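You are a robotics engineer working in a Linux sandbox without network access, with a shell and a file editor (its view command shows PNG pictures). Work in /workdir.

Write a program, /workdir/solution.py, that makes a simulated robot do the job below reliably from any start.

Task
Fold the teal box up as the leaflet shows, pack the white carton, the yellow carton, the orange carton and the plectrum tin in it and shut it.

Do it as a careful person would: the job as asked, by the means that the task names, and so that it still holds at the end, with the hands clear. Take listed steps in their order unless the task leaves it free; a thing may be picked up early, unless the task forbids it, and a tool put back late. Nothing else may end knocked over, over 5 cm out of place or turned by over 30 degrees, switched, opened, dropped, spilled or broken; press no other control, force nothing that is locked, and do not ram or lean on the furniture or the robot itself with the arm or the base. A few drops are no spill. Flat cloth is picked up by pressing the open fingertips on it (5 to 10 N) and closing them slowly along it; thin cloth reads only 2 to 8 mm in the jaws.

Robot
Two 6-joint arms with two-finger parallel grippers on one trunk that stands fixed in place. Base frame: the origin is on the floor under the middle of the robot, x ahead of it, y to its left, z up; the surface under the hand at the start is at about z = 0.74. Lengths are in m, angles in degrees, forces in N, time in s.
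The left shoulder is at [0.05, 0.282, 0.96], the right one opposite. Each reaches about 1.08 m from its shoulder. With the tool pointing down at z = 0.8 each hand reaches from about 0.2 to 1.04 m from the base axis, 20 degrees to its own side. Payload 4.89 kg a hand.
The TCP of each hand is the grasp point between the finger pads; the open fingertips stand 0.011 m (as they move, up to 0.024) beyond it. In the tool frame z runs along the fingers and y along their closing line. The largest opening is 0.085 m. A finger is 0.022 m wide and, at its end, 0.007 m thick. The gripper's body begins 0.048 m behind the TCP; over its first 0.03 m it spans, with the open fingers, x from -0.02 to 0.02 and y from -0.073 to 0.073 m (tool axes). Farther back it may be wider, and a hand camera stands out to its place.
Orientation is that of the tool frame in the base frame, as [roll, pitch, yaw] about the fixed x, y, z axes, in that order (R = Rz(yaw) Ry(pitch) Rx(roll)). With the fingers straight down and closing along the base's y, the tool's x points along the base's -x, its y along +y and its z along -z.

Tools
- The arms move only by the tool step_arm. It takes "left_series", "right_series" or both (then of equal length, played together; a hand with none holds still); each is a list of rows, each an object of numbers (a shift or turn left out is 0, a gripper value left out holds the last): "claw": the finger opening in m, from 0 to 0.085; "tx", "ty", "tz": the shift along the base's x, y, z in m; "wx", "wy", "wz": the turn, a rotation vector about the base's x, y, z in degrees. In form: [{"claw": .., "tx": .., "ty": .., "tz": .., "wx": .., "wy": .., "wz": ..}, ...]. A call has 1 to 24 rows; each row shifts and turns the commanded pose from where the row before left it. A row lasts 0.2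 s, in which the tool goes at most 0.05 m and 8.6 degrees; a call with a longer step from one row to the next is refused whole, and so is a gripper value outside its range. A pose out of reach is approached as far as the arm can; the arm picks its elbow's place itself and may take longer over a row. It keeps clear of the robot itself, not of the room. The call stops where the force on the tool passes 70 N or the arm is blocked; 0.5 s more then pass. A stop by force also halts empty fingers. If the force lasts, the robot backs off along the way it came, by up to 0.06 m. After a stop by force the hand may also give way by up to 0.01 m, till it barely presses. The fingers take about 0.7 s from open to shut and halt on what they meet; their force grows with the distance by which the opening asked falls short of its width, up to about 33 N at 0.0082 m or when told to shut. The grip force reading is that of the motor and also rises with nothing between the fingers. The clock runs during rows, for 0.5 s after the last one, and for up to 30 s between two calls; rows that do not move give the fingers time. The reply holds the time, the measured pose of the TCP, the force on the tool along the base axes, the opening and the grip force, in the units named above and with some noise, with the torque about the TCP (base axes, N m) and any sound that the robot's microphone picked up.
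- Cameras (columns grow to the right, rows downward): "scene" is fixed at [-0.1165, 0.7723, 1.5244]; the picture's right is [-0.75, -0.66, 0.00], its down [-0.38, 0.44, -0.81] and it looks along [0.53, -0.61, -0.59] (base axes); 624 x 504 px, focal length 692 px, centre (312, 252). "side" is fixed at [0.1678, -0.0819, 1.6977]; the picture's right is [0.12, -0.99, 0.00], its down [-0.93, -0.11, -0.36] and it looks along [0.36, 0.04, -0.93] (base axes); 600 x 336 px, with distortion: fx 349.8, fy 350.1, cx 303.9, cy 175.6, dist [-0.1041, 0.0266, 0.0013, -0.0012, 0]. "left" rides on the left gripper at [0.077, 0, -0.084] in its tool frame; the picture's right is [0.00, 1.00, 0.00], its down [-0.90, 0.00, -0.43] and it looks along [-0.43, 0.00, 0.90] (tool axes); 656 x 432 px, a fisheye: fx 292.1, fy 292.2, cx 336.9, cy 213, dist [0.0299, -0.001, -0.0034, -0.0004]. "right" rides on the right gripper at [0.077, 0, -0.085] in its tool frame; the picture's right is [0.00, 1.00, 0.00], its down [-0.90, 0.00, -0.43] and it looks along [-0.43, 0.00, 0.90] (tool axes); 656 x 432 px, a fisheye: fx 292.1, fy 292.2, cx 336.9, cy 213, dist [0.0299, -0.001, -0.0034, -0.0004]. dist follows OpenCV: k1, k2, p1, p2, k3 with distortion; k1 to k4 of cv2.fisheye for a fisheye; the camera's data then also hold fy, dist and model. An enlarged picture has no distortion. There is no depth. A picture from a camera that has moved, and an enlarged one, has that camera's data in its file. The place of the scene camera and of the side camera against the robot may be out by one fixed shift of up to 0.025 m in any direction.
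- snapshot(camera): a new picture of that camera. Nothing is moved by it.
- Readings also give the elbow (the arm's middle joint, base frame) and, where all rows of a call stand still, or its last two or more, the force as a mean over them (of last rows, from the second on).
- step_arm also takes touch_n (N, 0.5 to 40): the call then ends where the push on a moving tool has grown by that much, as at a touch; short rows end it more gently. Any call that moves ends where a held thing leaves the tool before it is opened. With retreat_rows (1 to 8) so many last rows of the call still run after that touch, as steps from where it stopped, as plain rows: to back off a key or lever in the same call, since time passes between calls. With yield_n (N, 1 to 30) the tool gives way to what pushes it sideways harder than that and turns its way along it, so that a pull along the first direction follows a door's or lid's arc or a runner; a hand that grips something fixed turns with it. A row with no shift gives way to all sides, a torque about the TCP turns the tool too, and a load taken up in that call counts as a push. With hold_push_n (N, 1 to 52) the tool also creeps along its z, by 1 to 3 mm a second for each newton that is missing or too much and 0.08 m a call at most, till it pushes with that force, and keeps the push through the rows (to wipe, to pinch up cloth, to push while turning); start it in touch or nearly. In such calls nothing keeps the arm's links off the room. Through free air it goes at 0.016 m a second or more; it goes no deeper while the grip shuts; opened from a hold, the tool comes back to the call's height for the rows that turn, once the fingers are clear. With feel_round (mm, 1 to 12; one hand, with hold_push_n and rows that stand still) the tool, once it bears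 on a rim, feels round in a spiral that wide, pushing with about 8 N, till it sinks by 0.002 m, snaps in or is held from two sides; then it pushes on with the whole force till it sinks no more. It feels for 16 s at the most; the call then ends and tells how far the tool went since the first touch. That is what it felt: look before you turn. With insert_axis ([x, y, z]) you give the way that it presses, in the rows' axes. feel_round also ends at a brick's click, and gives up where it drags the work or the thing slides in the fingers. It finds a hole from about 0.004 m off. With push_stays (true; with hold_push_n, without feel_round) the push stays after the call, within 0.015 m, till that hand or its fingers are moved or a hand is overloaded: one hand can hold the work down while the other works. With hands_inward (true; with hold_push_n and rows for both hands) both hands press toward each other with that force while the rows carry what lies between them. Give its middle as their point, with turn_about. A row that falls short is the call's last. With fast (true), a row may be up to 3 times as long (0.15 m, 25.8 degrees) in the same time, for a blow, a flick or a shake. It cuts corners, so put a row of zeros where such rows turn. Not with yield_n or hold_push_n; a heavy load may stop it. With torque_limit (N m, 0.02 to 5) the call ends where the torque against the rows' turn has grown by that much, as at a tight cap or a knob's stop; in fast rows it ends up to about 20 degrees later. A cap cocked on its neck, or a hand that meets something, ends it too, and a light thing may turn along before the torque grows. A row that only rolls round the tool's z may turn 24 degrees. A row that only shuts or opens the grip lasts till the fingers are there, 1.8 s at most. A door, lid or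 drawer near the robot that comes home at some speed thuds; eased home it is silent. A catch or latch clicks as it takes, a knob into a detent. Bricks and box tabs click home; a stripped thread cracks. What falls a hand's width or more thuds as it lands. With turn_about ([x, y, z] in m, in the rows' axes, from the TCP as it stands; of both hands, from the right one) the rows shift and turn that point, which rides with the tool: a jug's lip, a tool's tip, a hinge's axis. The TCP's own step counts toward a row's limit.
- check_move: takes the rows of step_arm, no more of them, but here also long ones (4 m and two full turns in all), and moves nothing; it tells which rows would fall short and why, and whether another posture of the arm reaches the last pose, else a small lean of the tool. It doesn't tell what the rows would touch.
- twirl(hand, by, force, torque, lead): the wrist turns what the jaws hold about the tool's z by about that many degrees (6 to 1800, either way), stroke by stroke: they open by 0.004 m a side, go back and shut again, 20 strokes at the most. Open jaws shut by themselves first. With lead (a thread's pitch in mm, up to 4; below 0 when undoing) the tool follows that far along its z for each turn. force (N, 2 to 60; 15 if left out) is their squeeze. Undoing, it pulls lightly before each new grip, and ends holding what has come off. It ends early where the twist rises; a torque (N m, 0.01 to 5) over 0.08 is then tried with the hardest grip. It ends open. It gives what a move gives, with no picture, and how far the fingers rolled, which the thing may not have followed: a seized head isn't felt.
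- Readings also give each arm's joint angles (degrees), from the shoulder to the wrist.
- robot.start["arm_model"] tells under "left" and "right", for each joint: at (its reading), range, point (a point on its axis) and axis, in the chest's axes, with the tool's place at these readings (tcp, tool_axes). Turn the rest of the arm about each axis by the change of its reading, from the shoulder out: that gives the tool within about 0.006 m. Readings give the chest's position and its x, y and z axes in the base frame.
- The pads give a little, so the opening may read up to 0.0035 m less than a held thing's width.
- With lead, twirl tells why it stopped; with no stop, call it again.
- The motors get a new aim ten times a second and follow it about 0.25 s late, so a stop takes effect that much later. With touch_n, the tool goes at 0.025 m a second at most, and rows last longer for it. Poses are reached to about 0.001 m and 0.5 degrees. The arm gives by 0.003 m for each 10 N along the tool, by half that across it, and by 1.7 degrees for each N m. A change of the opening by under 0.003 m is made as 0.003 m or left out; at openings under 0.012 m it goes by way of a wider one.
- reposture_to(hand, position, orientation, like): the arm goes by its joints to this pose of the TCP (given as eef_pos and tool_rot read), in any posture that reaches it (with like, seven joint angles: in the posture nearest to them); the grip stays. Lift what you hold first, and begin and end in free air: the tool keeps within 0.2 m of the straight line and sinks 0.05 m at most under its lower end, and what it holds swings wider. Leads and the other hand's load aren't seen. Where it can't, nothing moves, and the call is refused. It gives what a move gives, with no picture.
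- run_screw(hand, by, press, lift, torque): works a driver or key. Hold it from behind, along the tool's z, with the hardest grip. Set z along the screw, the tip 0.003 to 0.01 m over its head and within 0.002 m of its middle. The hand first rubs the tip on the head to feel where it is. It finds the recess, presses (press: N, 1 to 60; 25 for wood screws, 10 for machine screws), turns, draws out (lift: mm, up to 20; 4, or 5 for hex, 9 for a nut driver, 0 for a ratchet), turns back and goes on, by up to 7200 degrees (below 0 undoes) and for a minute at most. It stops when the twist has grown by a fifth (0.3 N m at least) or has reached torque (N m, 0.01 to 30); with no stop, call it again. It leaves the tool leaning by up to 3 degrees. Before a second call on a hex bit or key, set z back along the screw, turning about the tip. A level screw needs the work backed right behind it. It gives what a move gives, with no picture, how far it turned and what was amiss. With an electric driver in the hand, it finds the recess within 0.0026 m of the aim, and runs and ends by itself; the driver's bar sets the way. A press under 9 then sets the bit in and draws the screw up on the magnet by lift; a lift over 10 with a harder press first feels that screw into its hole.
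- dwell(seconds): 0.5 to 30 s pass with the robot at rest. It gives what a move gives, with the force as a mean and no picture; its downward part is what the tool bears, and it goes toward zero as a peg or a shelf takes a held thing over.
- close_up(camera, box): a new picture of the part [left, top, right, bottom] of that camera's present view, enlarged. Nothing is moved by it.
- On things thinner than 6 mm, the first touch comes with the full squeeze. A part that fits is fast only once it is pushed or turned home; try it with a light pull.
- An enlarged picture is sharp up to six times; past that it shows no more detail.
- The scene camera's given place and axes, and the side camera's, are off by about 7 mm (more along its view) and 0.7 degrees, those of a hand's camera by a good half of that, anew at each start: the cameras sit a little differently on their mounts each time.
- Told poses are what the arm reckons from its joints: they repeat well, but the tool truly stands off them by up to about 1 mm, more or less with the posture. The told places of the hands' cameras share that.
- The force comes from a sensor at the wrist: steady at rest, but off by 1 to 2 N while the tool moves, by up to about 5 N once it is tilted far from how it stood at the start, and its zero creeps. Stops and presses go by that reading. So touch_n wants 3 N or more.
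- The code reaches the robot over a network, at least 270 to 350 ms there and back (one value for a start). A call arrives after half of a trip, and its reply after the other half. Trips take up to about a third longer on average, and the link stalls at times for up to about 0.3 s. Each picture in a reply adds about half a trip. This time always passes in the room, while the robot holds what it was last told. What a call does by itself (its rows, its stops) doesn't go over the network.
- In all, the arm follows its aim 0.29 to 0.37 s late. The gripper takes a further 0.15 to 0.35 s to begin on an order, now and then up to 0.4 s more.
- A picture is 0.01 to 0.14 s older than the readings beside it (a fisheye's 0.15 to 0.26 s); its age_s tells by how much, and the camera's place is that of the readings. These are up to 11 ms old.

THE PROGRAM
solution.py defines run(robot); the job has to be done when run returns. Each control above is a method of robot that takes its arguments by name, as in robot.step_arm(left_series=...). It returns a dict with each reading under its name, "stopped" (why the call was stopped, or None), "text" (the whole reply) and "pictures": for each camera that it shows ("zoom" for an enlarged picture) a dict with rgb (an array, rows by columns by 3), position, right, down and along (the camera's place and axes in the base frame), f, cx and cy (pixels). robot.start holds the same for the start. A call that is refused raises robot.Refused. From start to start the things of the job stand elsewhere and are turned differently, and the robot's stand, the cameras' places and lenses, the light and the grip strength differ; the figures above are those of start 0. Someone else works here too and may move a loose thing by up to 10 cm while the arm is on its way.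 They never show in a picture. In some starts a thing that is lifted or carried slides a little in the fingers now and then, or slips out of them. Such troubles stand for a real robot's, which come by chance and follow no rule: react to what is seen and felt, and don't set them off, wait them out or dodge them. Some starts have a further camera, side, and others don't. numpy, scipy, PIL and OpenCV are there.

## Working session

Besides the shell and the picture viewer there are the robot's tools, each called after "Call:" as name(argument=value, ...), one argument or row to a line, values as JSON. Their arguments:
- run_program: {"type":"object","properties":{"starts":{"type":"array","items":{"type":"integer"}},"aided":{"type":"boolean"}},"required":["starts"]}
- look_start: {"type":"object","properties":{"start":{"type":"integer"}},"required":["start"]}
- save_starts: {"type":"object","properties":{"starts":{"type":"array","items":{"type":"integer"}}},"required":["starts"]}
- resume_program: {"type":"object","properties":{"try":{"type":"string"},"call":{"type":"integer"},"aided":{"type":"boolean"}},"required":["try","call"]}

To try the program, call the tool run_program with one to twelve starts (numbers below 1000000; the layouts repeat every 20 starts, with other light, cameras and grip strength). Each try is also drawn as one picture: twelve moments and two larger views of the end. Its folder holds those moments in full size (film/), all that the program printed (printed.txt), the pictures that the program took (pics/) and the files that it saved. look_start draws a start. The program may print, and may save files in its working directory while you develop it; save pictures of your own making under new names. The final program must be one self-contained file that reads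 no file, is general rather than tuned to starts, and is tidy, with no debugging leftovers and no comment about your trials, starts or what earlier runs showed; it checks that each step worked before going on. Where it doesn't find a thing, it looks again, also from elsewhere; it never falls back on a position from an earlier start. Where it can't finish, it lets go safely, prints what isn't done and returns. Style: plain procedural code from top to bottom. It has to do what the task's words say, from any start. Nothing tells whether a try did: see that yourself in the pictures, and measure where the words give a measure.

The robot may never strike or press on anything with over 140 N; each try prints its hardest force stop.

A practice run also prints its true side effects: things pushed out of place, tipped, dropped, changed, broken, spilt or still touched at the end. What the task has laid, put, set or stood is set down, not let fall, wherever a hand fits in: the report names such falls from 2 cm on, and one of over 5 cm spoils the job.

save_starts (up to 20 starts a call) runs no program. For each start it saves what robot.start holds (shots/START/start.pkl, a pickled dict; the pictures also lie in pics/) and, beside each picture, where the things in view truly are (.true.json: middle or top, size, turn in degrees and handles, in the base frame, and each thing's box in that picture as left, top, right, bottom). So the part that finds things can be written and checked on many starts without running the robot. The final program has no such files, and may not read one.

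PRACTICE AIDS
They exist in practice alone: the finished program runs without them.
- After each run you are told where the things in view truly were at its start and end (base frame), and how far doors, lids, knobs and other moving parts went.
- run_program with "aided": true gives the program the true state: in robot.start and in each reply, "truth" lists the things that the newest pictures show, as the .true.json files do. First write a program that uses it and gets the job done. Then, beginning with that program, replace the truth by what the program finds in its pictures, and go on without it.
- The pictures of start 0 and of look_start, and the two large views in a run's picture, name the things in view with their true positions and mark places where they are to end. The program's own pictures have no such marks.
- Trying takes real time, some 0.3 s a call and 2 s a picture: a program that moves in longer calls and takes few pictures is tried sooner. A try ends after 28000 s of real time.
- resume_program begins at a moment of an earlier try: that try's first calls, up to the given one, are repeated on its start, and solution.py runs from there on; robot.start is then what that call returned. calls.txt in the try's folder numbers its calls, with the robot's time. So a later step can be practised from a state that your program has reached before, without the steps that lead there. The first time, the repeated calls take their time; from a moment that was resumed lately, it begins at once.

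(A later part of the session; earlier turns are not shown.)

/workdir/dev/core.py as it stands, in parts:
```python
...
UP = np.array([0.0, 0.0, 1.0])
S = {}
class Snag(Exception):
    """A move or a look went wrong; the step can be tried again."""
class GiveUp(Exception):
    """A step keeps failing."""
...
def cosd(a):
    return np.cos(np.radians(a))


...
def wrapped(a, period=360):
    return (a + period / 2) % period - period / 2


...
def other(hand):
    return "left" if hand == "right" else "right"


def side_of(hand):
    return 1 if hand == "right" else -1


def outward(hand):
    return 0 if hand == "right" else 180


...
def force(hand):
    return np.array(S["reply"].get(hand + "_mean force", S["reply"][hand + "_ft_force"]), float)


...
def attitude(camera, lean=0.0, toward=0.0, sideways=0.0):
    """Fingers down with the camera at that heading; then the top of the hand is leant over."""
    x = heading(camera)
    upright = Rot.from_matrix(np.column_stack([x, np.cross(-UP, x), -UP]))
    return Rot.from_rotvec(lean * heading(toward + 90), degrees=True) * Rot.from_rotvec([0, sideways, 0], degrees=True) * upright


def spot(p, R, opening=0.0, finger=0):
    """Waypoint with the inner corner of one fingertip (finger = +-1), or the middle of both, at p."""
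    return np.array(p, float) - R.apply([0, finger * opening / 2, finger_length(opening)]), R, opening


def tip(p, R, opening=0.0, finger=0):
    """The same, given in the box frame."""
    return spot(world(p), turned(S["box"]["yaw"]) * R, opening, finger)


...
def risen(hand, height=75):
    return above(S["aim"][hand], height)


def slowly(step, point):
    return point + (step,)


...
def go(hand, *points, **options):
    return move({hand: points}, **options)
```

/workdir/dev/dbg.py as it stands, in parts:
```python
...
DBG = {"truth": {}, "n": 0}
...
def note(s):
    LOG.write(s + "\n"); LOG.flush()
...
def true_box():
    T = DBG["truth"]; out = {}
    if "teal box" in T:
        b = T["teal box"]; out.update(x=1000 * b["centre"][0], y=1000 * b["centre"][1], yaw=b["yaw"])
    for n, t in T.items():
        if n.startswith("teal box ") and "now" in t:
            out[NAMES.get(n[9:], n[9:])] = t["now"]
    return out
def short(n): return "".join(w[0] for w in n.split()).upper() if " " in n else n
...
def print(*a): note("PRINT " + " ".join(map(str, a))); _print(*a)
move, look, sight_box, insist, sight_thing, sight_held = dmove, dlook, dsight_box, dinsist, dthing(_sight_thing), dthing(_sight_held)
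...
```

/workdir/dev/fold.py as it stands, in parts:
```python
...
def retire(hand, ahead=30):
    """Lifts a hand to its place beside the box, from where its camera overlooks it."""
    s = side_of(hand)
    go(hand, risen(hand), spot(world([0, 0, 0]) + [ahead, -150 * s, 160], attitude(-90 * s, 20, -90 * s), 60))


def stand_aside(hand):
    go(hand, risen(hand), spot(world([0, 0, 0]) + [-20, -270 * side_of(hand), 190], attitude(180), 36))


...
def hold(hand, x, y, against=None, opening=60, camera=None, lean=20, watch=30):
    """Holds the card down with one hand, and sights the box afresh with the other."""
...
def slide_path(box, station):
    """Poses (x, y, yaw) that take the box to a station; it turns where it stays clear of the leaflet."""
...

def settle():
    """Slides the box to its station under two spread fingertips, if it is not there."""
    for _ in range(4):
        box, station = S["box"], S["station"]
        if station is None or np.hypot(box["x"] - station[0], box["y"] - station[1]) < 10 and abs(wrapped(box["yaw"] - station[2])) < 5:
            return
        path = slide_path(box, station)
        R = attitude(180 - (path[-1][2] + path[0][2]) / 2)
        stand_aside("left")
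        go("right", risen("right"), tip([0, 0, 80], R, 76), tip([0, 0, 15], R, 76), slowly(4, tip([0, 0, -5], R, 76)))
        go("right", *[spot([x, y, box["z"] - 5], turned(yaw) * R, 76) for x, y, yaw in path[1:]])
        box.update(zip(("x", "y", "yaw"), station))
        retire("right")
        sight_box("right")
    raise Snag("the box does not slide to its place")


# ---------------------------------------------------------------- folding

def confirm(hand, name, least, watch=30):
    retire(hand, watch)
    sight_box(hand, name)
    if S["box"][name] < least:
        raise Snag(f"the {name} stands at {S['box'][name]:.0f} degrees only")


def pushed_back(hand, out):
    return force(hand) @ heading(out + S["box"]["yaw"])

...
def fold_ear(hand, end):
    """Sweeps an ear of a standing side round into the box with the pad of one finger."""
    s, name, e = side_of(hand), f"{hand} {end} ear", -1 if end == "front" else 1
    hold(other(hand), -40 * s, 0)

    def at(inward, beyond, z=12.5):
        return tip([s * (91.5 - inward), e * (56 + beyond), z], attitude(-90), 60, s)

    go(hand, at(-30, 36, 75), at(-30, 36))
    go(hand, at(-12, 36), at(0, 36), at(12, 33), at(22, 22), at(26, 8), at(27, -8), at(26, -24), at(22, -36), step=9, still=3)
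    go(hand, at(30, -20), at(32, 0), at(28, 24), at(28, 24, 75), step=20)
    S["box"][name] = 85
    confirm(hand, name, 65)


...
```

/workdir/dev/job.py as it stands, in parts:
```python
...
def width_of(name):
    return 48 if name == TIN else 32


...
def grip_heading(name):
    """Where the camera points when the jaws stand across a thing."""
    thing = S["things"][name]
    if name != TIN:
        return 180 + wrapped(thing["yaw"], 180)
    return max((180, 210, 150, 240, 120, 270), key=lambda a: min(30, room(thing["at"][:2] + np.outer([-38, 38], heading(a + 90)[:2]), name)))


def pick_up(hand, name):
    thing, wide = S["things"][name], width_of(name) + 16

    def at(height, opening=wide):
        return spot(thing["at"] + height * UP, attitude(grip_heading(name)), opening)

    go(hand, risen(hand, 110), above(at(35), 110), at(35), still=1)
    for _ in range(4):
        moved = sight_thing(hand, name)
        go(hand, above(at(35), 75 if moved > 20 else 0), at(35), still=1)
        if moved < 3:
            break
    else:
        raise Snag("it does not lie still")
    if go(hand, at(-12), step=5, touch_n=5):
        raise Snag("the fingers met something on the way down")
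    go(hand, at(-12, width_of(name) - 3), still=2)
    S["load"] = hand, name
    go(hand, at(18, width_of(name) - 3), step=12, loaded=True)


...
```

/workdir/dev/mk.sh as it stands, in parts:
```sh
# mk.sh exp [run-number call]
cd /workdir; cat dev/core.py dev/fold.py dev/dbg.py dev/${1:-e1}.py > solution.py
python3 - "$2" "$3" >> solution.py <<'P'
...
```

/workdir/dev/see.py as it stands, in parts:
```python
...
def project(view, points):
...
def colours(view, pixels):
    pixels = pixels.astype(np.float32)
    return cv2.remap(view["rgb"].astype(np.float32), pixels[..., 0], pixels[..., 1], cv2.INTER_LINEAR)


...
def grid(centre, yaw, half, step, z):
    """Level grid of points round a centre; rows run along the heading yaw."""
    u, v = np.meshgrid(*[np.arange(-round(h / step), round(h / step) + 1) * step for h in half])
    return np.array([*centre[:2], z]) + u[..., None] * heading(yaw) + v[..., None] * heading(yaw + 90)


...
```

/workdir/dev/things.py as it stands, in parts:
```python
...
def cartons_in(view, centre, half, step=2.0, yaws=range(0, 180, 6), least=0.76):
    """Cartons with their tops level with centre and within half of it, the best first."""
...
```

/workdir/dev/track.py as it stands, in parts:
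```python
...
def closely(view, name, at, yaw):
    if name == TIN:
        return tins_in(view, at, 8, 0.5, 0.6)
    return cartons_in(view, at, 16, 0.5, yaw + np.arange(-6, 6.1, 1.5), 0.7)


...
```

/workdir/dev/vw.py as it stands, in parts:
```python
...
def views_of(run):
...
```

```bash
cd /workdir && cat dev/old/fold.py | sed -n 1,200p; ls runs/040_start20 runs/040_start20/film
```

```text
def panel_frame(hand, hinge, out, camera, lean, opening):
    att = attitude(camera, lean, out)
    finger = 1 if att.apply([0, 1, 0]) @ heading(out) > 0 else -1
    return lambda u, z: tip(np.array([*hinge, 0.0]) + u * heading(out) + z * UP, att, opening, finger)


def pushed(hand, out):
    return force(hand) @ heading(out + S["yaw"])


def prise(hand, hinge, out, camera, length, angle, bite=7):
    """Catches the free edge of a flat panel with one pad and swings it up; it stays ajar."""
    at = panel_frame(hand, hinge, out, camera, 10, 36)
    for attempt in range(3):
        go(hand, rise(hand, 75), at(length + 7, 75), at(length + 7, 5))
        go(hand, at(length + 7, -3), step=2, touch_n=4)
        z0 = S["aim"][hand][0][2] - at(length + 7, 0)[0][2] - 0.7
        r = length - bite
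        go(hand, at(length + 2, z0), at(r, z0), step=4)
        for _ in range(3):
            missing = 14 + attempt - pushed(hand, out)
            if missing < 2:
                break
            r -= missing / 2.5
            go(hand, at(r, z0))
        note(f"z0 {z0:.1f} r {r:.1f}")
        arc = [at(r * cosd(a), z0 + (r + 1.5) * sind(a)) for a in np.linspace(0, angle, 10)[1:]]
        go(hand, *arc, step=8)
        peek("prised")
        if pushed(hand, out) > 2.5:
            return at, at(length + 7, (r + 1.5) * sind(angle))
    raise Trouble("prise")


def bend(hand, at, away, length, angle, seconds):
    """Gets under a panel that stands ajar and bends it over to that angle."""
    path = [away, at(length + 7, 4), at(length - 1, 4), at(0.82 * length, 0.3 * length), at(0.6 * length, 0.5 * length), at(0.3 * length, 0.58 * length)]
    r = 0.72 * length
    path += [at(r * cosd(a) + 1.5 * sind(a), 1.5 + r * sind(a) - 1.5 * cosd(a)) for a in np.linspace(90, angle, 5)]
    go(hand, *path, step=10, still=5 * seconds)
    peek("bent")
    go(hand, at(-0.3 * length, 0.8 * length), at(0.3 * length, 0.9 * length), at(0.8 * length, length + 10), at(0.8 * length, 75), step=20)
    peek("let go")


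def fold_side(hand):
    s = side_of(hand)
    at, away = prise(hand, (s * 91.5, 0), 90 - 90 * s, -90, 45, 45)
    bend(hand, at, away, 45, 149, 4)


def fold_ear(hand, end, deep=22):
    """Sweeps an ear round (end -1: front, +1: back)."""
    s = side_of(hand)
    out = 90 - 90 * s
    lean = 0
    att = attitude(-90, lean, out)
    def at(u, v, h=11):
        p = np.array([s * (91.5 + u * cosd(lean) + h * sind(lean)), end * (56 + v), 1.5 + h * cosd(lean) - u * sind(lean)])
        return tip(p, att, 60, s)
    go(hand, rise(hand, 75), at(30, 36, 75), at(30, 36))
    path = [at(12, 36), at(0, 36), at(-12, 33), at(-22, 22), at(-26, 8), at(-27, -8), at(-26, -24), at(-deep, -36)]
    go(hand, *path, step=9, still=3)
    peek("ear round")
    go(hand, at(-30, -20), at(-32, 0), at(-28, 24), at(-28, 24, 75), step=20)
    peek("ear let go")


def start_roll(hand):
    s = side_of(hand)
    at, away = prise(hand, (15 * s, -107.5), -90, 90 - 90 * s, 47.5, 55)
    bend(hand, at, away, 47.5, 100, 0)


def ray(a):
    return np.array([0, -cosd(a), sind(a)])


def raise_front(hand):
    s = side_of(hand)

    def pinch(wall, slope, opening, r=22):
        return tip(np.array([15 * s, -59, 1.5]) + 45.2 * ray(wall) + r * ray(slope), attitude(90 - 90 * s, 90 - slope, -90), opening)

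    go(hand, rise(hand, 75), pinch(0, 70, 70, 75), pinch(0, 70, 70))
    go(hand, pinch(0, 70, 0), still=2)
    go(hand, *[pinch(a, 70 + 0.42 * a, 0) for a in np.linspace(0, 78, 7)[1:]], step=6)
    go(hand, pinch(62, 96, 0), pinch(45, 85, 0), pinch(45, 85, 70), pinch(45, 85, 70, 70), step=15)
    peek("back")


def nudge(p, normal, att):
    """Waypoint at which the rounded edge of the closed fingertips touches a surface at p."""
    across = att.apply([1, 0, 0])
    return tip(p + 5 * normal + 6 * across * np.clip(6 * across @ normal, -1, 1) + att.apply([0, 0, 5]), att)


def on_roll(x, wall, roll, r, off=0):
    normal = ray(wall + roll - 90)
    return np.array([x, -59, 1.5]) + 45.2 * ray(wall) + 6.7 * ray(wall + roll / 2) + r * ray(wall + roll) + (1.5 + off) * normal, normal


def roll_front(hand):
    s = side_of(hand)

    def at(wall, roll, lean=0, r=28, off=0):
        return nudge(*on_roll(32 * s, wall, roll, r, off), attitude(-90, lean, -90, 12 * s))

    first = at(40, 40, 12, 22, off=12)
    go(hand, (first[0] + [0, 0, 45],) + first[1:], first)
    go(hand, at(45, 48, 12, 22), at(60, 55, 8, 22), at(75, 58, 4, 24), at(90, 60, 0, 26), step=9)
    peek("up")
    go(hand, at(90, 75), at(90, 90), at(90, 105), at(90, 118), step=5)
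    peek("pinned")
    clamp = other(hand)

    def jaws(roll, lean, r=36, off=0, gap=1):
        att = attitude(90 + 90 * s, lean, -90, -15 * s)
        p = on_roll(-32 * s, 90, roll, r, off)[0]
        return tip(p, att, (p[1] + 60.5 + gap) / cosd(lean), np.sign(att.apply([0, 1, 0])[1]))

    go(clamp, rise(clamp, 75))
    first = jaws(112, 18, gap=12)
    go(clamp, (first[0] + [0, 0, 50],) + first[1:], (first[0] + [0, 0, 6],) + first[1:])
    go(clamp, jaws(115, 18, gap=3), jaws(125, 14), step=4, still=2)
    peek("straddled")
    go(hand, shifted(hand, [10, 0, 25]), shifted(hand, [10, -60 * s, 60]))
    for pts in ([jaws(138, 8), jaws(150, 3)], [jaws(160, 0)], [jaws(170, 0)], [jaws(180, 0)]):
        go(clamp, *pts, step=3, still=2)
        peek("x")
        note(f"grip {S['reply'][clamp + '_gripper_force']}")
    p, R, o = S["aim"][clamp]
    go(clamp, (p, R, 0), still=4)
    peek("shut")
    go(clamp, (p, R, 30), still=4)
    peek("open")


def fold_wing(hand):
    s = side_of(hand)
    at, away = prise(hand, (s * 87, 173), 90 - 90 * s, -90, 38, 45)
    bend(hand, at, away, 38, 168, 2)


def fold_flap(hand):
    s = side_of(hand)
    at, away = prise(hand, (35 * s, 212), 90, 90 - 90 * s, 36.5, 45)
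    bend(hand, at, away, 36.5, 126, 0)


def carry(hand, origin, yaw):
    """Takes the tray by its front wall and slides it to that place."""
    att = attitude(90 - 90 * side_of(hand))
    grip = [0, -55.6, 20]
    go(hand, rise(hand, 75), tip([0, -55.6, 75], att, 40), tip(grip, att, 40))
    go(hand, tip(grip, att, 0), still=1)
    start, turn = S["origin"], S["yaw"]
    path = []
    for k in np.linspace(0, 1, 5)[1:]:
        S["origin"], S["yaw"] = start + k * (origin - start), turn + k * (yaw - turn)
        path.append(tip(grip, att, 0))
    go(hand, *path, step=15, turn=4)
    go(hand, tip(grip, att, 40), still=1)
    go(hand, rise(hand, 75))


def raise_back(hand):
    s = side_of(hand)
    def at(wall, opening, depth=14, lid=0):
        along, normal = heading(90) * cosd(wall + lid) + UP * sind(wall + lid), heading(-90) * sind(wall + lid) + UP * cosd(wall + lid)
        hinge = np.array([86 * s, 59, 1.5]) + 45 * (heading(90) * cosd(wall) + UP * sind(wall))
        return tip(hinge + 58 * along + depth * normal, attitude(-90, wall + lid - 30, -90), opening)
    go(hand, rise(hand, 75), at(0, 36, 75), at(0, 36))
    go(hand, at(0, 0), still=1)
    peek("pinched")
    go(hand, *[at(a, 0) for a in np.linspace(0, 88, 12)[1:]], step=12, still=10)
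    peek("up")
    go(hand, *[at(a, 0) for a in np.linspace(88, 52, 6)[1:]], step=12)
    go(hand, at(52, 36), still=1)
    go(hand, at(52, 36, 75))
    peek("let go")


def hold_front(hand, push=25):
    s = side_of(hand)
    att = attitude(-90, 20, -90, 24 * s)
    axis = -UP - [0.15, 0, 0]
    go(hand, rise(hand, 75))
    go(hand, tip([58 * s, -59, 80], att), tip([58 * s, -59, 60], att), *paced(5, [tip([58 * s, -59, 52], att)]))
    go(hand, S["aim"][hand], still=4, hold_push_n=push, push_stays=True, insert_axis=axis.tolist())
    S["aim"][hand] = shifted(hand, 0.45 * push * axis)
    S["holding"].add(hand)
    mark()


def shut_lid(hand):
    s = side_of(hand)
    x = 30 * s
runs/040_start20:
calls.txt
film
film.png
log.txt
pics
printed.txt
solution.py
states.pkl
views.pkl

runs/040_start20/film:
00_0s.png
01_17s.png
02_46s.png
03_65s.png
04_85s.png
05_105s.png
06_135s.png
07_161s.png
08_196s.png
09_235s.png
10_299s.png
11_344s.png
```

```bash
cd /workdir && grep -v "stand_aside" runs/040_start25/log.txt | cut -c1-220 | sed -n 8,40p; python3 dev/vw.py 040_start20 73 78 true c=2
```

```text
#15 t=24.8 survey<insist r [-0.1 -1.1  3.7] err [0. 0. 0.] F [0.6 0.2 0.3] o 0.0 STOP stopped in row 10 (right hand): the force on the tool changed by as much as was asked; the commanded pose now  
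#16 t=27.6 survey<insist r [-142.6  124.8  189.2] err [ 0.   0.1 -0.8] F [ 0.5 -0.5 -0.6] o 0.0 
z 740.4 table {'edge': np.float64(239.99999999999994), 'right': np.float64(-672.0), 'left': np.float64(672.0), 'leaflet': np.float64(748.0)} fix {'left': array([ 3. , -0.5, -7.9,  0.1,  0.5,  0. ]), 'right': array([ 1.8,
== 2 move the orange carton aside
#20 t=40.2 pick_up<move_aside r [-191.9   39.2   55.1] err [-0.6 -0.2 -0. ] F [0.6 0.4 0.3] o 48.6 
#21 THING sight_thing orange carton local [-191.9   38.    20. ] yaw 87 moved 3.0 err [ 1.5 -0.5  0.4] -1 tilt 0
#23 t=48.0 pick_up<move_aside r [-192.4   37.1   55.1] err [-0.5 -0.9 -0. ] F [ 0.4  0.4 -0.1] o 48.6 
#24 THING sight_thing orange carton local [-192.8   27.    20. ] yaw 87 moved 11.0 err [12.5  0.1  0.4] -1 tilt 0
#25 t=50.4 pick_up<move_aside r [-192.9   26.2   55.1] err [-0.2 -0.8 -0. ] F [ 0.5  0.3 -0.2] o 48.6 
#26 THING sight_thing orange carton local [-192.8   27.    20. ] yaw 87 moved 0.0 err [12.5  0.1  0.4] -1 tilt 0
#27 t=52.7 pick_up<move_aside r [-192.8   26.3   55.1] err [-0.1 -0.7 -0. ] F [ 0.5  0.4 -0.3] o 48.6 
#28 t=55.5 pick_up<move_aside r [-192.6   25.8   20. ] err [0. 0. 0.] F [0.2 0.4 1.3] o 48.6 STOP stopped in row 10 (right hand): the force on the tool changed by as much as was asked; the commanded pose now  
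PRINT Trying again to move the orange carton aside: the fingers met something on the way down
#32 t=65.9 pick_up<move_aside r [-193.1   26.7   55.1] err [-0.3 -0.3 -0. ] F [0.7 0.4 0.1] o 48.6 
#33 THING sight_thing orange carton local [-192.8   27.    20. ] yaw 87 moved 0.0 err [12.5  0.1  0.4] -1 tilt 0
#34 t=68.3 pick_up<move_aside r [-193.1   26.7   55.4] err [-0.3 -0.3  0.3] F [0.5 0.1 0.2] o 48.6 
#35 t=71.1 pick_up<move_aside r [-193.    26.5   19.8] err [0. 0. 0.] F [0.4 0.  1.2] o 48.6 STOP stopped in row 10 (right hand): the force on the tool changed by as much as was asked; the commanded pose now  
PRINT Trying again to move the orange carton aside: the fingers met something on the way down
#39 t=81.6 pick_up<move_aside r [-191.8   27.4   55.5] err [1.  0.5 0.4] F [ 0.1 -0.1  0.3] o 48.6 
#40 THING sight_thing orange carton local [-192.8   27.    20. ] yaw 87 moved 0.0 err [12.5  0.1  0.4] -1 tilt 0
#41 t=84.0 pick_up<move_aside r [-191.9   27.4   55.6] err [0.9 0.5 0.5] F [ 0.2 -0.1  0.2] o 48.6 
#42 t=86.9 pick_up<move_aside r [-192.    27.6   20. ] err [0. 0. 0.] F [ 0.3 -0.2  1.1] o 48.6 STOP stopped in row 10 (right hand): the force on the tool changed by as much as was asked; the commanded pose now  
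PRINT Trying again to move the orange carton aside: the fingers met something on the way down
#46 t=97.3 pick_up<move_aside r [-192.1   26.7   55.2] err [ 0.7 -0.3  0.1] F [ 0.5 -0.1  0.1] o 48.6 
#47 THING sight_thing orange carton local [-192.8   27.    20. ] yaw 87 moved 0.0 err [12.5  0.1  0.4] -1 tilt 0
#48 t=99.7 pick_up<move_aside r [-192.1   26.6   55.3] err [ 0.7 -0.4  0.2] F [ 0.5 -0.  -0.1] o 48.6 
#49 t=102.5 pick_up<move_aside r [-192.    26.1   19.8] err [0. 0. 0.] F [ 0.7 -0.1  0.7] o 48.3 STOP stopped in row 10 (right hand): the force on the tool changed by as much as was asked; the commanded pose now  
PRINT Trying again to move the orange carton aside: the fingers met something on the way down
PRINT The job is not done: could not move the orange carton aside
```

View /tmp/m.png

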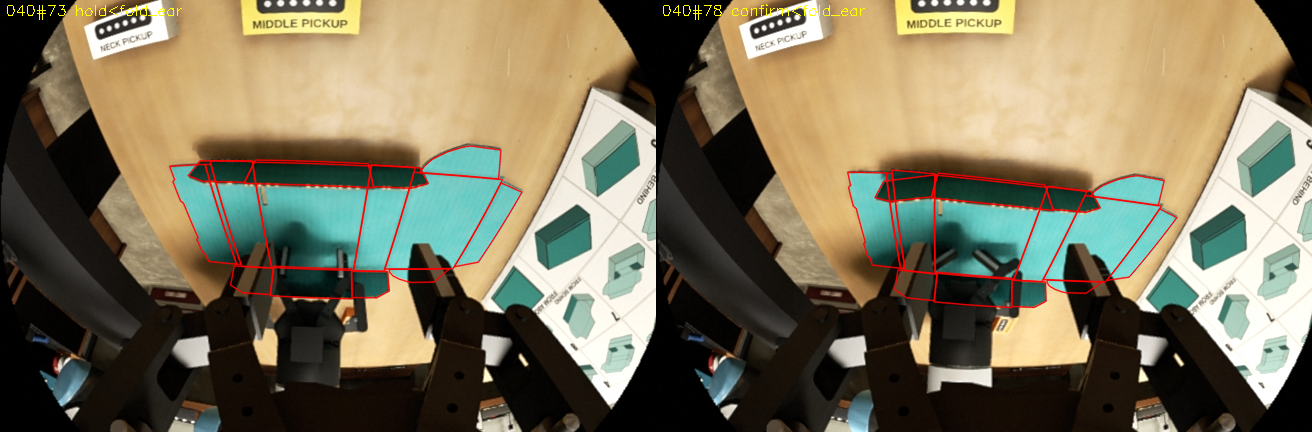

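View /workdir/runs/040_start20/film/07_161s.png

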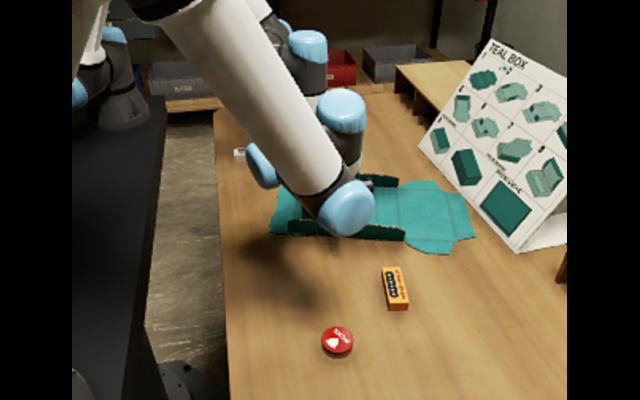

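```bash
cd /workdir && grep -n -A8 "^def tip\|^def attitude\|^def side_of\|^def spot" dev/old/core.py; grep -n "fold_ear" -B3 -A3 dev/old/e*.py runs/03[0-6]*/solution.py | grep -v "^--" | cut -c1-200 | grep -n "fold_ear(\"\|hold(" | head -20
```

```text
33:def side_of(hand):
34-    return 1 if hand == "right" else -1
35-
36-
37-def measured(hand):
38-    r = S["reply"]
39-    return 1000 * np.array(r[hand + "_eef_pos"]), Rot.from_euler("xyz", r[hand + "_tool_rot"], degrees=True)
40-
41-
--
55:def attitude(camera, lean=0.0, toward=0.0, sideways=0.0):
56-    x = heading(camera)
57-    upright = Rot.from_matrix(np.column_stack([x, np.cross(-UP, x), -UP]))
58-    return Rot.from_rotvec(lean * heading(toward + 90), degrees=True) * Rot.from_rotvec([0, sideways, 0], degrees=True) * upright
59-
60-
61:def tip(p, att, opening=0.0, finger=0):
62-    """Waypoint with the inner corner of a fingertip (finger = +-1), or their middle (0), at p in the box frame."""
63-    R = Rot.from_euler("z", S["yaw"], degrees=True) * att
64-    return world(p) - R.apply([0, finger * opening / 2, reach(opening)]), R, opening
65-
66-
67-def move(paths, step=40.0, turn=8.0, still=0, **options):
68-    poses = {h: [] for h in paths}
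69-    for i in range(len(next(iter(paths.values())))):
1:dev/old/e1.py-11-    hold("right", 35, 0, 180)
4:dev/old/e1.py:14:    fold_ear("left", -1)
6:dev/old/e1.py-16-    hold("left", -35, 0)
8:dev/old/e1.py:18:    fold_ear("right", -1)
9:dev/old/e1.py-19-    hold("left", -42, -88, -90, -90, 22)
11:dev/old/e1.py-21-    hold("left", -48, 20, -90)
13:dev/old/e2.py-10-    hold("right", 45, 0)
15:dev/old/e2.py:12:    fold_ear("left", 1)
17:dev/old/e2.py-14-    hold("left", -35, -22, camera=-90)
27:runs/030_start14/solution.py-344-    hold("left", -45, 0)
29:runs/030_start14/solution.py:346:    fold_ear("right", 1)
30:runs/030_start14/solution.py-347-    hold("left", -45, 173, 0)
34:runs/030_start14/solution.py-357-    hold("right", 45, 0)
36:runs/030_start14/solution.py:359:    fold_ear("left", 1)
53:runs/032_start14/solution.py-388-    hold("right", 45, 0)
55:runs/032_start14/solution.py:390:    fold_ear("left", 1)
57:runs/032_start14/solution.py-392-    hold("left", -45, 0)
88:runs/036_start14/solution.py-449-    hold("right", 45, 0)
90:runs/036_start14/solution.py:451:    fold_ear("left", 1)
92:runs/036_start14/solution.py-453-    hold("left", -35, -22, camera=-90)
```

```bash
cd /workdir && ls runs | tail -45 | tr '\n' ' '; for r in 030_start14 032_start14 036_start14; do echo $r; grep -n "fold_ear" runs/$r/log.txt | cut -c1-200 | head -8; done; grep -l "fold_ear(\"left\", -1)" runs/*/solution.py | tr '\n' ' '
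```

```text
008_start14 009_start14 010_start14 011_start14 012_start14 013_start14 014_start14 015_start14 016_start14 017_start14 018_start14 019_start14 020_start14 021_start14 022_start14 023_start14 024_start14 025_start14 026_start14 027_start14 028_start14 029_start14 030_start14 031_start14 032_start14 033_start14 034_start14 035_start14 036_start14 037_start20 037_start21 037_start22 037_start23 037_start24 037_start25 037_start27 037_start29 037_start31 037_start32 037_start35 037_start38 038_start20 039_start20 040_start20 040_start25 030_start14
032_start14
036_start14
runs/018_start14/solution.py runs/024_start14/solution.py 
```

```bash
cd /workdir && ls runs/024_start14 runs/036_start14; sed -n '/^def fold_ear/,/^def start_roll/p' runs/024_start14/solution.py;  sed -n '/^def tip/,/^def move/p' runs/024_start14/solution.py; sed -n '/^def attitude/,/^def tip/p' runs/024_start14/solution.py; grep -n -B4 -A3 "ear round" runs/024_start14/log.txt runs/024_start14/printed.txt | cut -c1-260 | head -40
```

```text
runs/024_start14:
aims.txt
calls.txt
film
film.png
log.txt
pics
printed.txt
solution.py

runs/036_start14:
aims.txt
calls.txt
film
film.png
log.txt
pics
printed.txt
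solution.py
def fold_ear(hand, end, deep=22):
    """Sweeps an ear round (end -1: front, +1: back)."""
    s = side_of(hand)
    out = 90 - 90 * s
    lean = 0
    att = attitude(-90, lean, out)
    def at(u, v, h=11):
        p = np.array([s * (91.5 + u * cosd(lean) + h * sind(lean)), end * (56 + v), 1.5 + h * cosd(lean) - u * sind(lean)])
        return tip(p, att, 60, s)
    go(hand, rise(hand, 75), at(30, 36, 75), at(30, 36))
    path = [at(12, 36), at(0, 36), at(-12, 33), at(-22, 22), at(-26, 8), at(-27, -8), at(-26, -24), at(-deep, -36)]
    go(hand, *path, step=9, still=3)
    peek("ear round")
    go(hand, at(-30, -20), at(-32, 0), at(-28, 24), at(-28, 24, 75), step=20)
    peek("ear let go")


def start_roll(hand):
def tip(p, att, opening=0.0, finger=0):
    """Waypoint with the inner corner of a fingertip (finger = +-1), or their middle (0), at p in the box frame."""
    R = Rot.from_euler("z", S["yaw"], degrees=True) * att
    return world(p) - R.apply([0, finger * opening / 2, reach(opening)]), R, opening


def move(paths, step=40.0, turn=8.0, still=0, **options):
def attitude(camera, lean=0.0, toward=0.0):
    x = heading(camera)
    upright = Rot.from_matrix(np.column_stack([x, np.cross(-UP, x), -UP]))
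    return Rot.from_rotvec(lean * heading(toward + 90), degrees=True) * upright


def tip(p, att, opening=0.0, finger=0):
runs/024_start14/log.txt-30-t=71.7 l tip [-110.8    0.7   77.6] err [-1.1  0.6 -0.6] F [-0.6  0.4  0.6] o 36.0 
runs/024_start14/log.txt-31-  <let go> ([0.571, 0.078, 0.741], -91.0, 0) RS=81.9 LS=81.9 RBE=-0.6 RFE=-0.5 LBE=-0.6 LFE=-0.6
runs/024_start14/log.txt-32-t=74.5 l tip [-152.   -91.7   12.6] err [-0.5  0.3  0.1] F [-0.9  0.4  0.4] o 60.0 
runs/024_start14/log.txt-33-t=79.4 l tip [-100.   -19.8   12.4] err [-0.5  0.2 -0.1] F [ 0.  -0.4  0.3] o 60.0 
runs/024_start14/log.txt:34:  <ear round> ([0.571, 0.078, 0.741], -91.0, 0) LFE=154.5 LS=79.6 RS=81.9 RBE=-0.6 RFE=-0.5 LBE=-0.6
runs/024_start14/log.txt-35-t=82.9 l tip [-93.9 -80.2  76.5] err [-0.4 -0.2  0. ] F [-0.4  0.4 -0.4] o 60.0 
runs/024_start14/log.txt-36-  <ear let go> ([0.571, 0.079, 0.741], -91.0, 0) RS=81.9 LFE=84.2 RBE=-0.6 RFE=-0.5 LS=79.4 LBE=-0.6
runs/024_start14/log.txt-37-t=87.6 r tip [131.8 -79.7  79. ] err [ 0.   0.  -0.4] F [-0.4  0.1 -0.3] o 60.7 
--
runs/024_start14/log.txt-39-t=94.5 l tip [-35.9   0.5   5.5] err [-0.9  0.2 -0.8] F [-0.6 -2.  23. ] o 0.0 
runs/024_start14/log.txt-40-  <pose> ([0.571, 0.079, 0.741], -91.0, 0) LS=79.4 LFE=84.2 RFE=-0.5 LBE=-0.6 RS=81.9 RBE=-0.6
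runs/024_start14/log.txt-41-t=97.0 r tip [151.3 -92.2  12.5] err [-0.1 -0.2 -0.2] F [ 0.2 -0.1  0.5] o 60.7 
runs/024_start14/log.txt-42-t=101.9 r tip [ 99.4 -20.4  12.9] err [-0.  -0.4  0.2] F [-0.2 -0.2  0.4] o 60.7 
runs/024_start14/log.txt:43:  <ear round> ([0.571, 0.079, 0.741], -91.0, 0) RFE=153.5 RS=79.3 LS=79.4 LFE=84.2 LBE=-0.6 RBE=-0.6
runs/024_start14/log.txt-44-t=106.3 r tip [ 93.8 -79.9  75.8] err [ 0.4  0.1 -0.9] F [ 0.2  0.1 -0.1] o 60.7 
runs/024_start14/log.txt-45-  <ear let go> ([0.571, 0.079, 0.741], -91.0, 0) LS=79.4 LFE=84.2 RFE=83.7 LBE=-0.6 RS=79.2 RBE=-0.6
runs/024_start14/log.txt-46-t=108.6 l tip [-35.5  -2.2  74.9] err [ 0.   0.  -0.4] F [ 0.5  0.5 -0.6] o 0.0 
```

```bash
cd /workdir && cat >> dev/dbg.py <<'EOF'
def peek(what="", hand=None):
    r = S["robot"].snapshot(camera=hand or "scene"); t = true_box()
    note(f"#{DBG['n']} <{what}> " + " ".join(f"{short(k)}={v:.1f}" for k, v in t.items() if abs(v) > 1))
EOF
cat > dev/e1.py <<'EOF'


def fold_ear(hand, end):
    s, name, e = side_of(hand), f"{hand} {end} ear", -1 if end == "front" else 1
    hold(other(hand), -40 * s, 0)

    def at(inward, beyond, z=12.5):
        return tip([s * (91.5 - inward), e * (56 + beyond), z], attitude(-90), 60, s)

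    go(hand, at(-30, 36, 75), at(-30, 36))
    for p in (at(-12, 36), at(-6, 36), at(0, 36), at(4, 35), at(8, 34), at(12, 33), at(17, 28), at(22, 22)):
        go(hand, p, step=9)
        peek()
        if np.linalg.norm(force(hand)) > 12: break
    S["robot"].close_up(camera="scene", box=[230, 150, 400, 290])
    S["robot"].snapshot(camera="left"); S["robot"].snapshot(camera="right")
    raise GiveUp("x")
EOF
python3 dev/mk.py aided from=040_start20:4 exp=e1; python3 dev/vw.py 040_start25 21 24 plain c=2
```

```text
040_start20 call 71 t 150.0 ['71 150.3 s snapshot']
```

View /tmp/m.png

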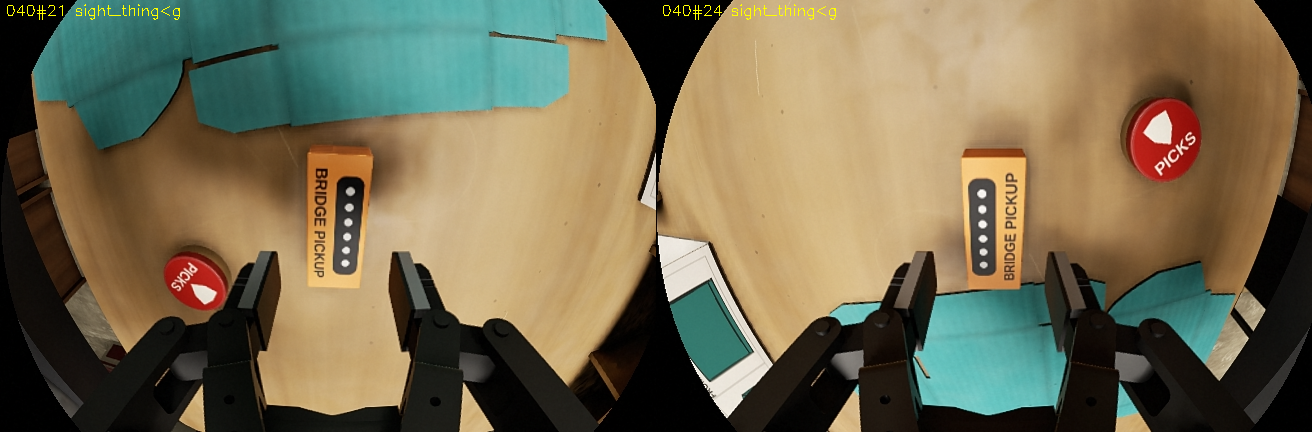

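Call:
resume_program(
  try="040_start20",
  call=71,
  aided=true,
)

```text
start 20: the program ran to its end; ended at 176 s after 21 calls; force stops 0; side effects: none; picture: runs/041_start20/film.png
truly, at the start (base frame, m): teal box middle [0.498, 0.055, 0.742], turned -99.0 degrees; white carton middle [0.418, 0.225, 0.75], turned 33.0 degrees; teal box inside top [0.5, 0.055, 0.743], turned -99.0 degrees; yellow carton middle [0.521, 0.242, 0.75], turned -2.0 degrees; orange carton middle [0.574, -0.253, 0.75], turned 80.0 degrees; plectrum tin middle [0.453, -0.338, 0.748], turned 120.0 degrees; teal box left lid wing middle [0.673, 0.132, 0.742], turned to 0.0 degrees (shut 90.0, open 0.0); teal box left back ear middle [0.596, 0.155, 0.742], turned to 0.0 degrees (shut 90.0, open 0.0); teal box left side middle [0.516, 0.168, 0.742], turned to -0.0 degrees (shut 90.0, open 0.0); teal box right back ear middle [0.56, -0.07, 0.742], turned to 0.0 degrees (shut 90.0, open 0.0); teal box right lid wing middle [0.641, -0.072, 0.742], turned to 0.0 degrees (shut 90.0, open 0.0); teal box lid middle [0.654, 0.03, 0.742], turned to 0.0 degrees (shut 90.0, open 0.0); teal box back wall middle [0.579, 0.043, 0.742], turned to 0.0 degrees (shut 90.0, open 0.0); teal box left front ear middle [0.433, 0.181, 0.742], turned to -0.0 degrees (shut 90.0, open 0.0); teal box lid flap middle [0.726, 0.019, 0.741], turned to 0.0 degrees (shut 90.0, open 0.0); teal box right side middle [0.48, -0.057, 0.742], turned to -0.0 degrees (shut 90.0, open 0.0)
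truly, at the end (base frame, m): teal box middle [0.518, 0.007, 0.742], turned -92.0 degrees; white carton middle [0.378, 0.25, 0.75], turned 0.0 degrees; teal box inside top [0.52, 0.007, 0.743], turned -92.0 degrees; yellow carton middle [0.521, 0.242, 0.75], turned -2.0 degrees; orange carton middle [0.574, -0.253, 0.75], turned 80.0 degrees; plectrum tin middle [0.453, -0.338, 0.748], turned 120.0 degrees; teal box right side middle [0.515, -0.088, 0.764], turned to 81.4 degrees (shut 90.0, open 0.0); teal box left side middle [0.522, 0.102, 0.764], turned to 81.4 degrees (shut 90.0, open 0.0); teal box left front ear middle [0.439, 0.098, 0.765], turned to 15.7 degrees (shut 90.0, open 0.0); teal box right front ear middle [0.43, -0.085, 0.764], turned to -0.5 degrees (shut 90.0, open 0.0); teal box right back ear middle [0.596, -0.091, 0.764], turned to -0.5 degrees (shut 90.0, open 0.0); teal box left back ear middle [0.603, 0.099, 0.764], turned to -0.5 degrees (shut 90.0, open 0.0); teal box right lid wing middle [0.675, -0.103, 0.742], turned to 0.0 degrees (shut 90.0, open 0.0); teal box left lid wing middle [0.683, 0.104, 0.742], turned to 0.0 degrees (shut 90.0, open 0.0); teal box front wall middle [0.437, 0.01, 0.742], turned to 0.0 degrees (shut 90.0, open 0.0); teal box wall top middle [0.411, 0.012, 0.742], turned to 1.4 degrees (shut 90.0, open 0.0)
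truly, parts that move: teal box left lid wing turns from 90 (shut) to 0 (open) degrees: 0 at the start, 0 to 0 on the way, 0 at the end; teal box left back ear turns from 90 (shut) to 0 (open) degrees: 0 at the start, -13.1 to 0.1 on the way, -0.5 at the end; teal box left side turns from 90 (shut) to 0 (open) degrees: -0 at the start, -0 to 140.7 on the way, 81.4 at the end; teal box right back ear turns from 90 (shut) to 0 (open) degrees: 0 at the start, -13.6 to 0.1 on the way, -0.5 at the end; teal box right lid wing turns from 90 (shut) to 0 (open) degrees: 0 at the start, 0 to 0 on the way, 0 at the end; teal box lid turns from 90 (shut) to 0 (open) degrees: 0 at the start, 0 to 0 on the way, -0 at the end; teal box back wall turns from 90 (shut) to 0 (open) degrees: 0 at the start, 0 to 0.4 on the way, 0 at the end; teal box left front ear turns from 90 (shut) to 0 (open) degrees: -0 at the start, -13.1 to 33.4 on the way, 15.7 at the end
The job is not done: x
```

```bash
cd /workdir && cat > /tmp/a.py <<'EOF'
import sys; sys.argv=['x']
exec(open('/workdir/dev/vw.py').read())
R={r['n']:r for r in views_of('040_start25')}
r=R[24]; S['fix']=r['fix']; S['box']=r['box']; v=r['view']
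t=r['truth']['orange carton']; c=1000*np.array(t['centre'])+10*UP
print(c,t['yaw'], r['things']['orange carton'])
for f in cartons_in(v,r['things']['orange carton']['at'],140): print('rough',f)
apart=lambda f: sorted(f,key=lambda x:-x['score'])
for f in closely(v,'orange carton',c,t['yaw'])[:12]: print(round(float(f['score']),3),f['at']-c,f['yaw'])
p=grid(c,t['yaw'],(50,35),0.25,c[2]); Image.fromarray(np.uint8(colours(v,project(v,p)))).save('/tmp/m.png')
EOF
python3 /tmp/a.py
```

```text
[ 476. -152.  760.] -92.0 {'score': np.float32(0.9257947), 'at': array([ 477.5, -152.5,  760.4]), 'yaw': np.float64(87.0), 'colour': array([211.8, 144.3,  68.7], dtype=float32), 'pallor': np.float32(0.5298961), 'hue': np.float32(0.5688599)}
rough {'score': np.float32(0.8874859), 'at': array([ 489.5, -152.5,  760.4]), 'yaw': 90, 'colour': array([202.1, 155.5, 110.8], dtype=float32)}
0.959 [12.5  0.1  0. ] -92.0
0.952 [12.5  0.2  0. ] -93.5
0.943 [12.5  0.4  0. ] -90.5
0.936 [0.5 0.5 0. ] -92.0
0.929 [0.6 1.  0. ] -93.5
0.922 [12.5 -0.1  0. ] -95.0
0.916 [0.5 0.5 0. ] -90.5
0.902 [12.5  0.7  0. ] -89.0
0.898 [0.6 1.  0. ] -95.0
0.872 [12.5 -0.4  0. ] -96.5
0.871 [0.5 0.5 0. ] -89.0
0.849 [13.   0.6  0. ] -87.5
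```

```bash
cd /workdir && cut -c1-220 runs/041_start20/log.txt; ls runs/041_start20/pics
```

```text
== 5 fold the left front ear
#72 t=151.9 retire<hold l [-152.    21.9  159.9] err [-0.6 -0.7 -0.2] F [ 0.3  0.  -0.7] o 60.5 | hold [ 1.8 -1.2 29. ] 
#73 BOX hold<fold_ear [518.9   7.6 -92.8] moved [-0.3  0.1 -0. ] err [0.9 0.6 0.2] LS=81 RS=81
#74 t=156.3 fold_ear<insist l [-152.3  -92.5   11.9] err [-0.7 -0.5 -0.7] F [ 0.3  0.1 -0.4] o 60.5 | hold [ 1.7 -2.1 29.9] 
#75 t=157.7 fold_ear<insist l [-134.2  -92.4   11.8] err [-0.6 -0.4 -0.8] F [-0.2  0.1 -0.2] o 60.5 | hold [ 2.  -1.7 29.8] 
#76 <> x=518.0 y=8.0 yaw=-93.0 LFE=5.9 RS=81.4 LS=89.4
#77 t=159.4 fold_ear<insist l [-128.2  -93.    12.2] err [-0.6 -0.9 -0.3] F [-1.1 -0.7 -1.1] o 60.1 | hold [ 1.9 -1.9 29.9] 
#78 <> x=518.0 y=8.0 yaw=-93.0 LFE=14.7 RS=81.4 LS=91.6
#79 t=161.2 fold_ear<insist l [-122.9  -92.6   12.5] err [-1.3 -0.5 -0. ] F [-1.2 -0.6 -0.4] o 60.1 | hold [ 1.9 -1.7 29.8] 
#80 <> x=518.0 y=8.0 yaw=-93.0 LFE=24.0 RS=81.4 LS=92.4
#81 t=162.9 fold_ear<insist l [-119.   -91.9   12. ] err [-1.4 -0.8 -0.5] F [-2.2 -0.5 -1.1] o 60.1 | hold [ 1.5 -1.8 29.8] 
#82 <> x=518.0 y=8.0 yaw=-92.0 LFE=29.9 RS=81.4 LS=93.8
#83 t=164.6 fold_ear<insist l [-115.9  -91.6   12.3] err [-2.3 -1.5 -0.1] F [-7.1 -2.1  0.4] o 59.8 | hold [ 2.2 -1.7 29.6] 
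#84 <> x=518.0 y=8.0 yaw=-92.0 LFE=32.5 RS=81.4 LS=93.7
#85 t=166.3 fold_ear<insist l [-113.1  -91.3   12.5] err [-3.7 -2.2  0.3] F [-12.6  -4.8   3.9] o 58.7 | hold [ 2.5 -2.1 30.7] 
#86 <> x=518.0 y=7.0 yaw=-92.0 LFE=32.9 RS=81.4 LS=95.8 front=-1.6 ledge=1.4
PRINT The job is not done: x
#90 t=171.3 stand_aside<stand_back l [-270.1  -33.8  190. ] err [-1.4 -0.5 -0. ] F [ 0.5 -0.3 -0.6] o 36.4 | hold [ 2.7 -1.1 28.6] 
#92 t=176.1 stand_aside<stand_back r [270.7  -7.6 189.6] err [ 0.  -0.9 -0.4] F [-0.5  0.7  0.7] o 36.0 
093_left.json
093_left.png
096_left.json
096_left.png
099_scene.json
099_scene.png
101_scene.json
101_scene.png
103_scene.json
103_scene.png
105_scene.json
105_scene.png
107_scene.json
107_scene.png
109_scene.json
109_scene.png
110_zoom.json
110_zoom.png
111_left.json
111_left.png
112_right.json
112_right.png
```

View /tmp/m.png

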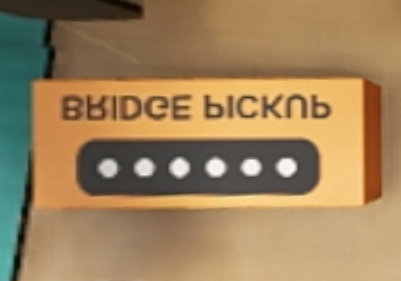

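```bash
cd /workdir && python3 - <<'EOF'
import re
s=open('dev/fold.py').read()
a=s.index('def settle():'); b=s.index('# ---------------------------------------------------------------- folding')
s=s[:a]+'''def settle():
    """Takes the box to its station by its right side: pinched if that stands, under two spread fingertips if it lies."""
    for _ in range(4):
        box, station = S["box"], S["station"]
        if station is None or 10 < box["right side"] < 60:
            return
        turn = wrapped(station[2] - box["yaw"])
        if np.hypot(box["x"] - station[0], box["y"] - station[1]) < 10 and abs(turn) < 4:
            return
        if box["right side"] < 60:
            R, x, z, wide, shut = attitude(0 if turn > -60 else 180), 114, -5, 76, 76
        else:
            R, x, z, wide, shut = attitude(-90), 91.5 + 35 * cosd(box["right side"]), 28, 36, 0
        stand_aside("left")
        go("right", risen("right"), tip([x, 0, 80], R, wide), tip([x, 0, z + 20], R, wide), slowly(4, tip([x, 0, z], R, wide)))
        go("right", tip([x, 0, z], R, shut), still=1)
        path = []
        for pose in slide_path(box, station):
            box.update(zip(("x", "y", "yaw"), pose))
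            path.append(tip([x, 0, z], R, shut))
        go("right", *path)
        go("right", tip([x, 0, max(z, 5)], R, wide), step=2, still=2)
        retire("right")
        sight_box("right")
    raise Snag("the box does not slide to its place")


'''+s[b:]
s=s.replace('''    def at(inward, beyond, z=12.5):
        return tip([s * (91.5 - inward), e * (56 + beyond), z], attitude(-90), 60, s)
''','''    def at(inward, beyond, z=17):
        return tip([s * (91.5 - inward), e * (56 + beyond), z], attitude(-90, 12, outward(hand)), 50, s)
''').replace('''    """Sweeps an ear of a standing side round into the box with the pad of one finger."""''','''    """Sweeps an ear round into the box. The finger leans so as to push low down, or the side would tip in."""''')
s=s.replace('at(28, 24), at(28, 24, 75)','at(28, 24), at(28, 24, 85)').replace('at(-30, 36, 75), at(-30, 36)','at(-30, 36, 85), at(-30, 36)')
open('dev/fold.py','w').write(s)
s=open('dev/job.py').read()
s=s.replace('''    thing, wide = S["things"][name], width_of(name) + 16

    def at(height, opening=wide):
        return spot(thing["at"] + height * UP, attitude(grip_heading(name)), opening)
''','''    thing, wide, first = S["things"][name], width_of(name) + 16, grip_heading(name)

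    def at(height, opening=wide):
        return spot(thing["at"] + height * UP, attitude(first + wrapped(grip_heading(name) - first, 180)), opening)
''')
open('dev/job.py','w').write(s)
EOF
cat > dev/e1.py <<'EOF'


def fold_ear(hand, end):
    s, name, e = side_of(hand), f"{hand} {end} ear", -1 if end == "front" else 1
    hold(other(hand), -40 * s, 0)

    def at(inward, beyond, z=17):
        return tip([s * (91.5 - inward), e * (56 + beyond), z], attitude(-90, 12, outward(hand)), 50, s)

    go(hand, at(-30, 36, 85), at(-30, 36))
    for p in (at(-12, 36), at(0, 36), at(6, 35), at(12, 33), at(22, 22), at(26, 8), at(27, -8), at(26, -24), at(22, -36)):
        go(hand, p, step=9)
        peek()
        if np.linalg.norm(force(hand)) > 12: raise GiveUp("x")
    go(hand, at(30, -20), at(32, 0), at(28, 24), at(28, 24, 85), step=20)
    S["box"][name] = 85
    confirm(hand, name, 65)
EOF
python3 dev/mk.py aided from=040_start20:4 exp=e1
```

```text
040_start20 call 71 t 150.0 ['71 150.3 s snapshot']
```

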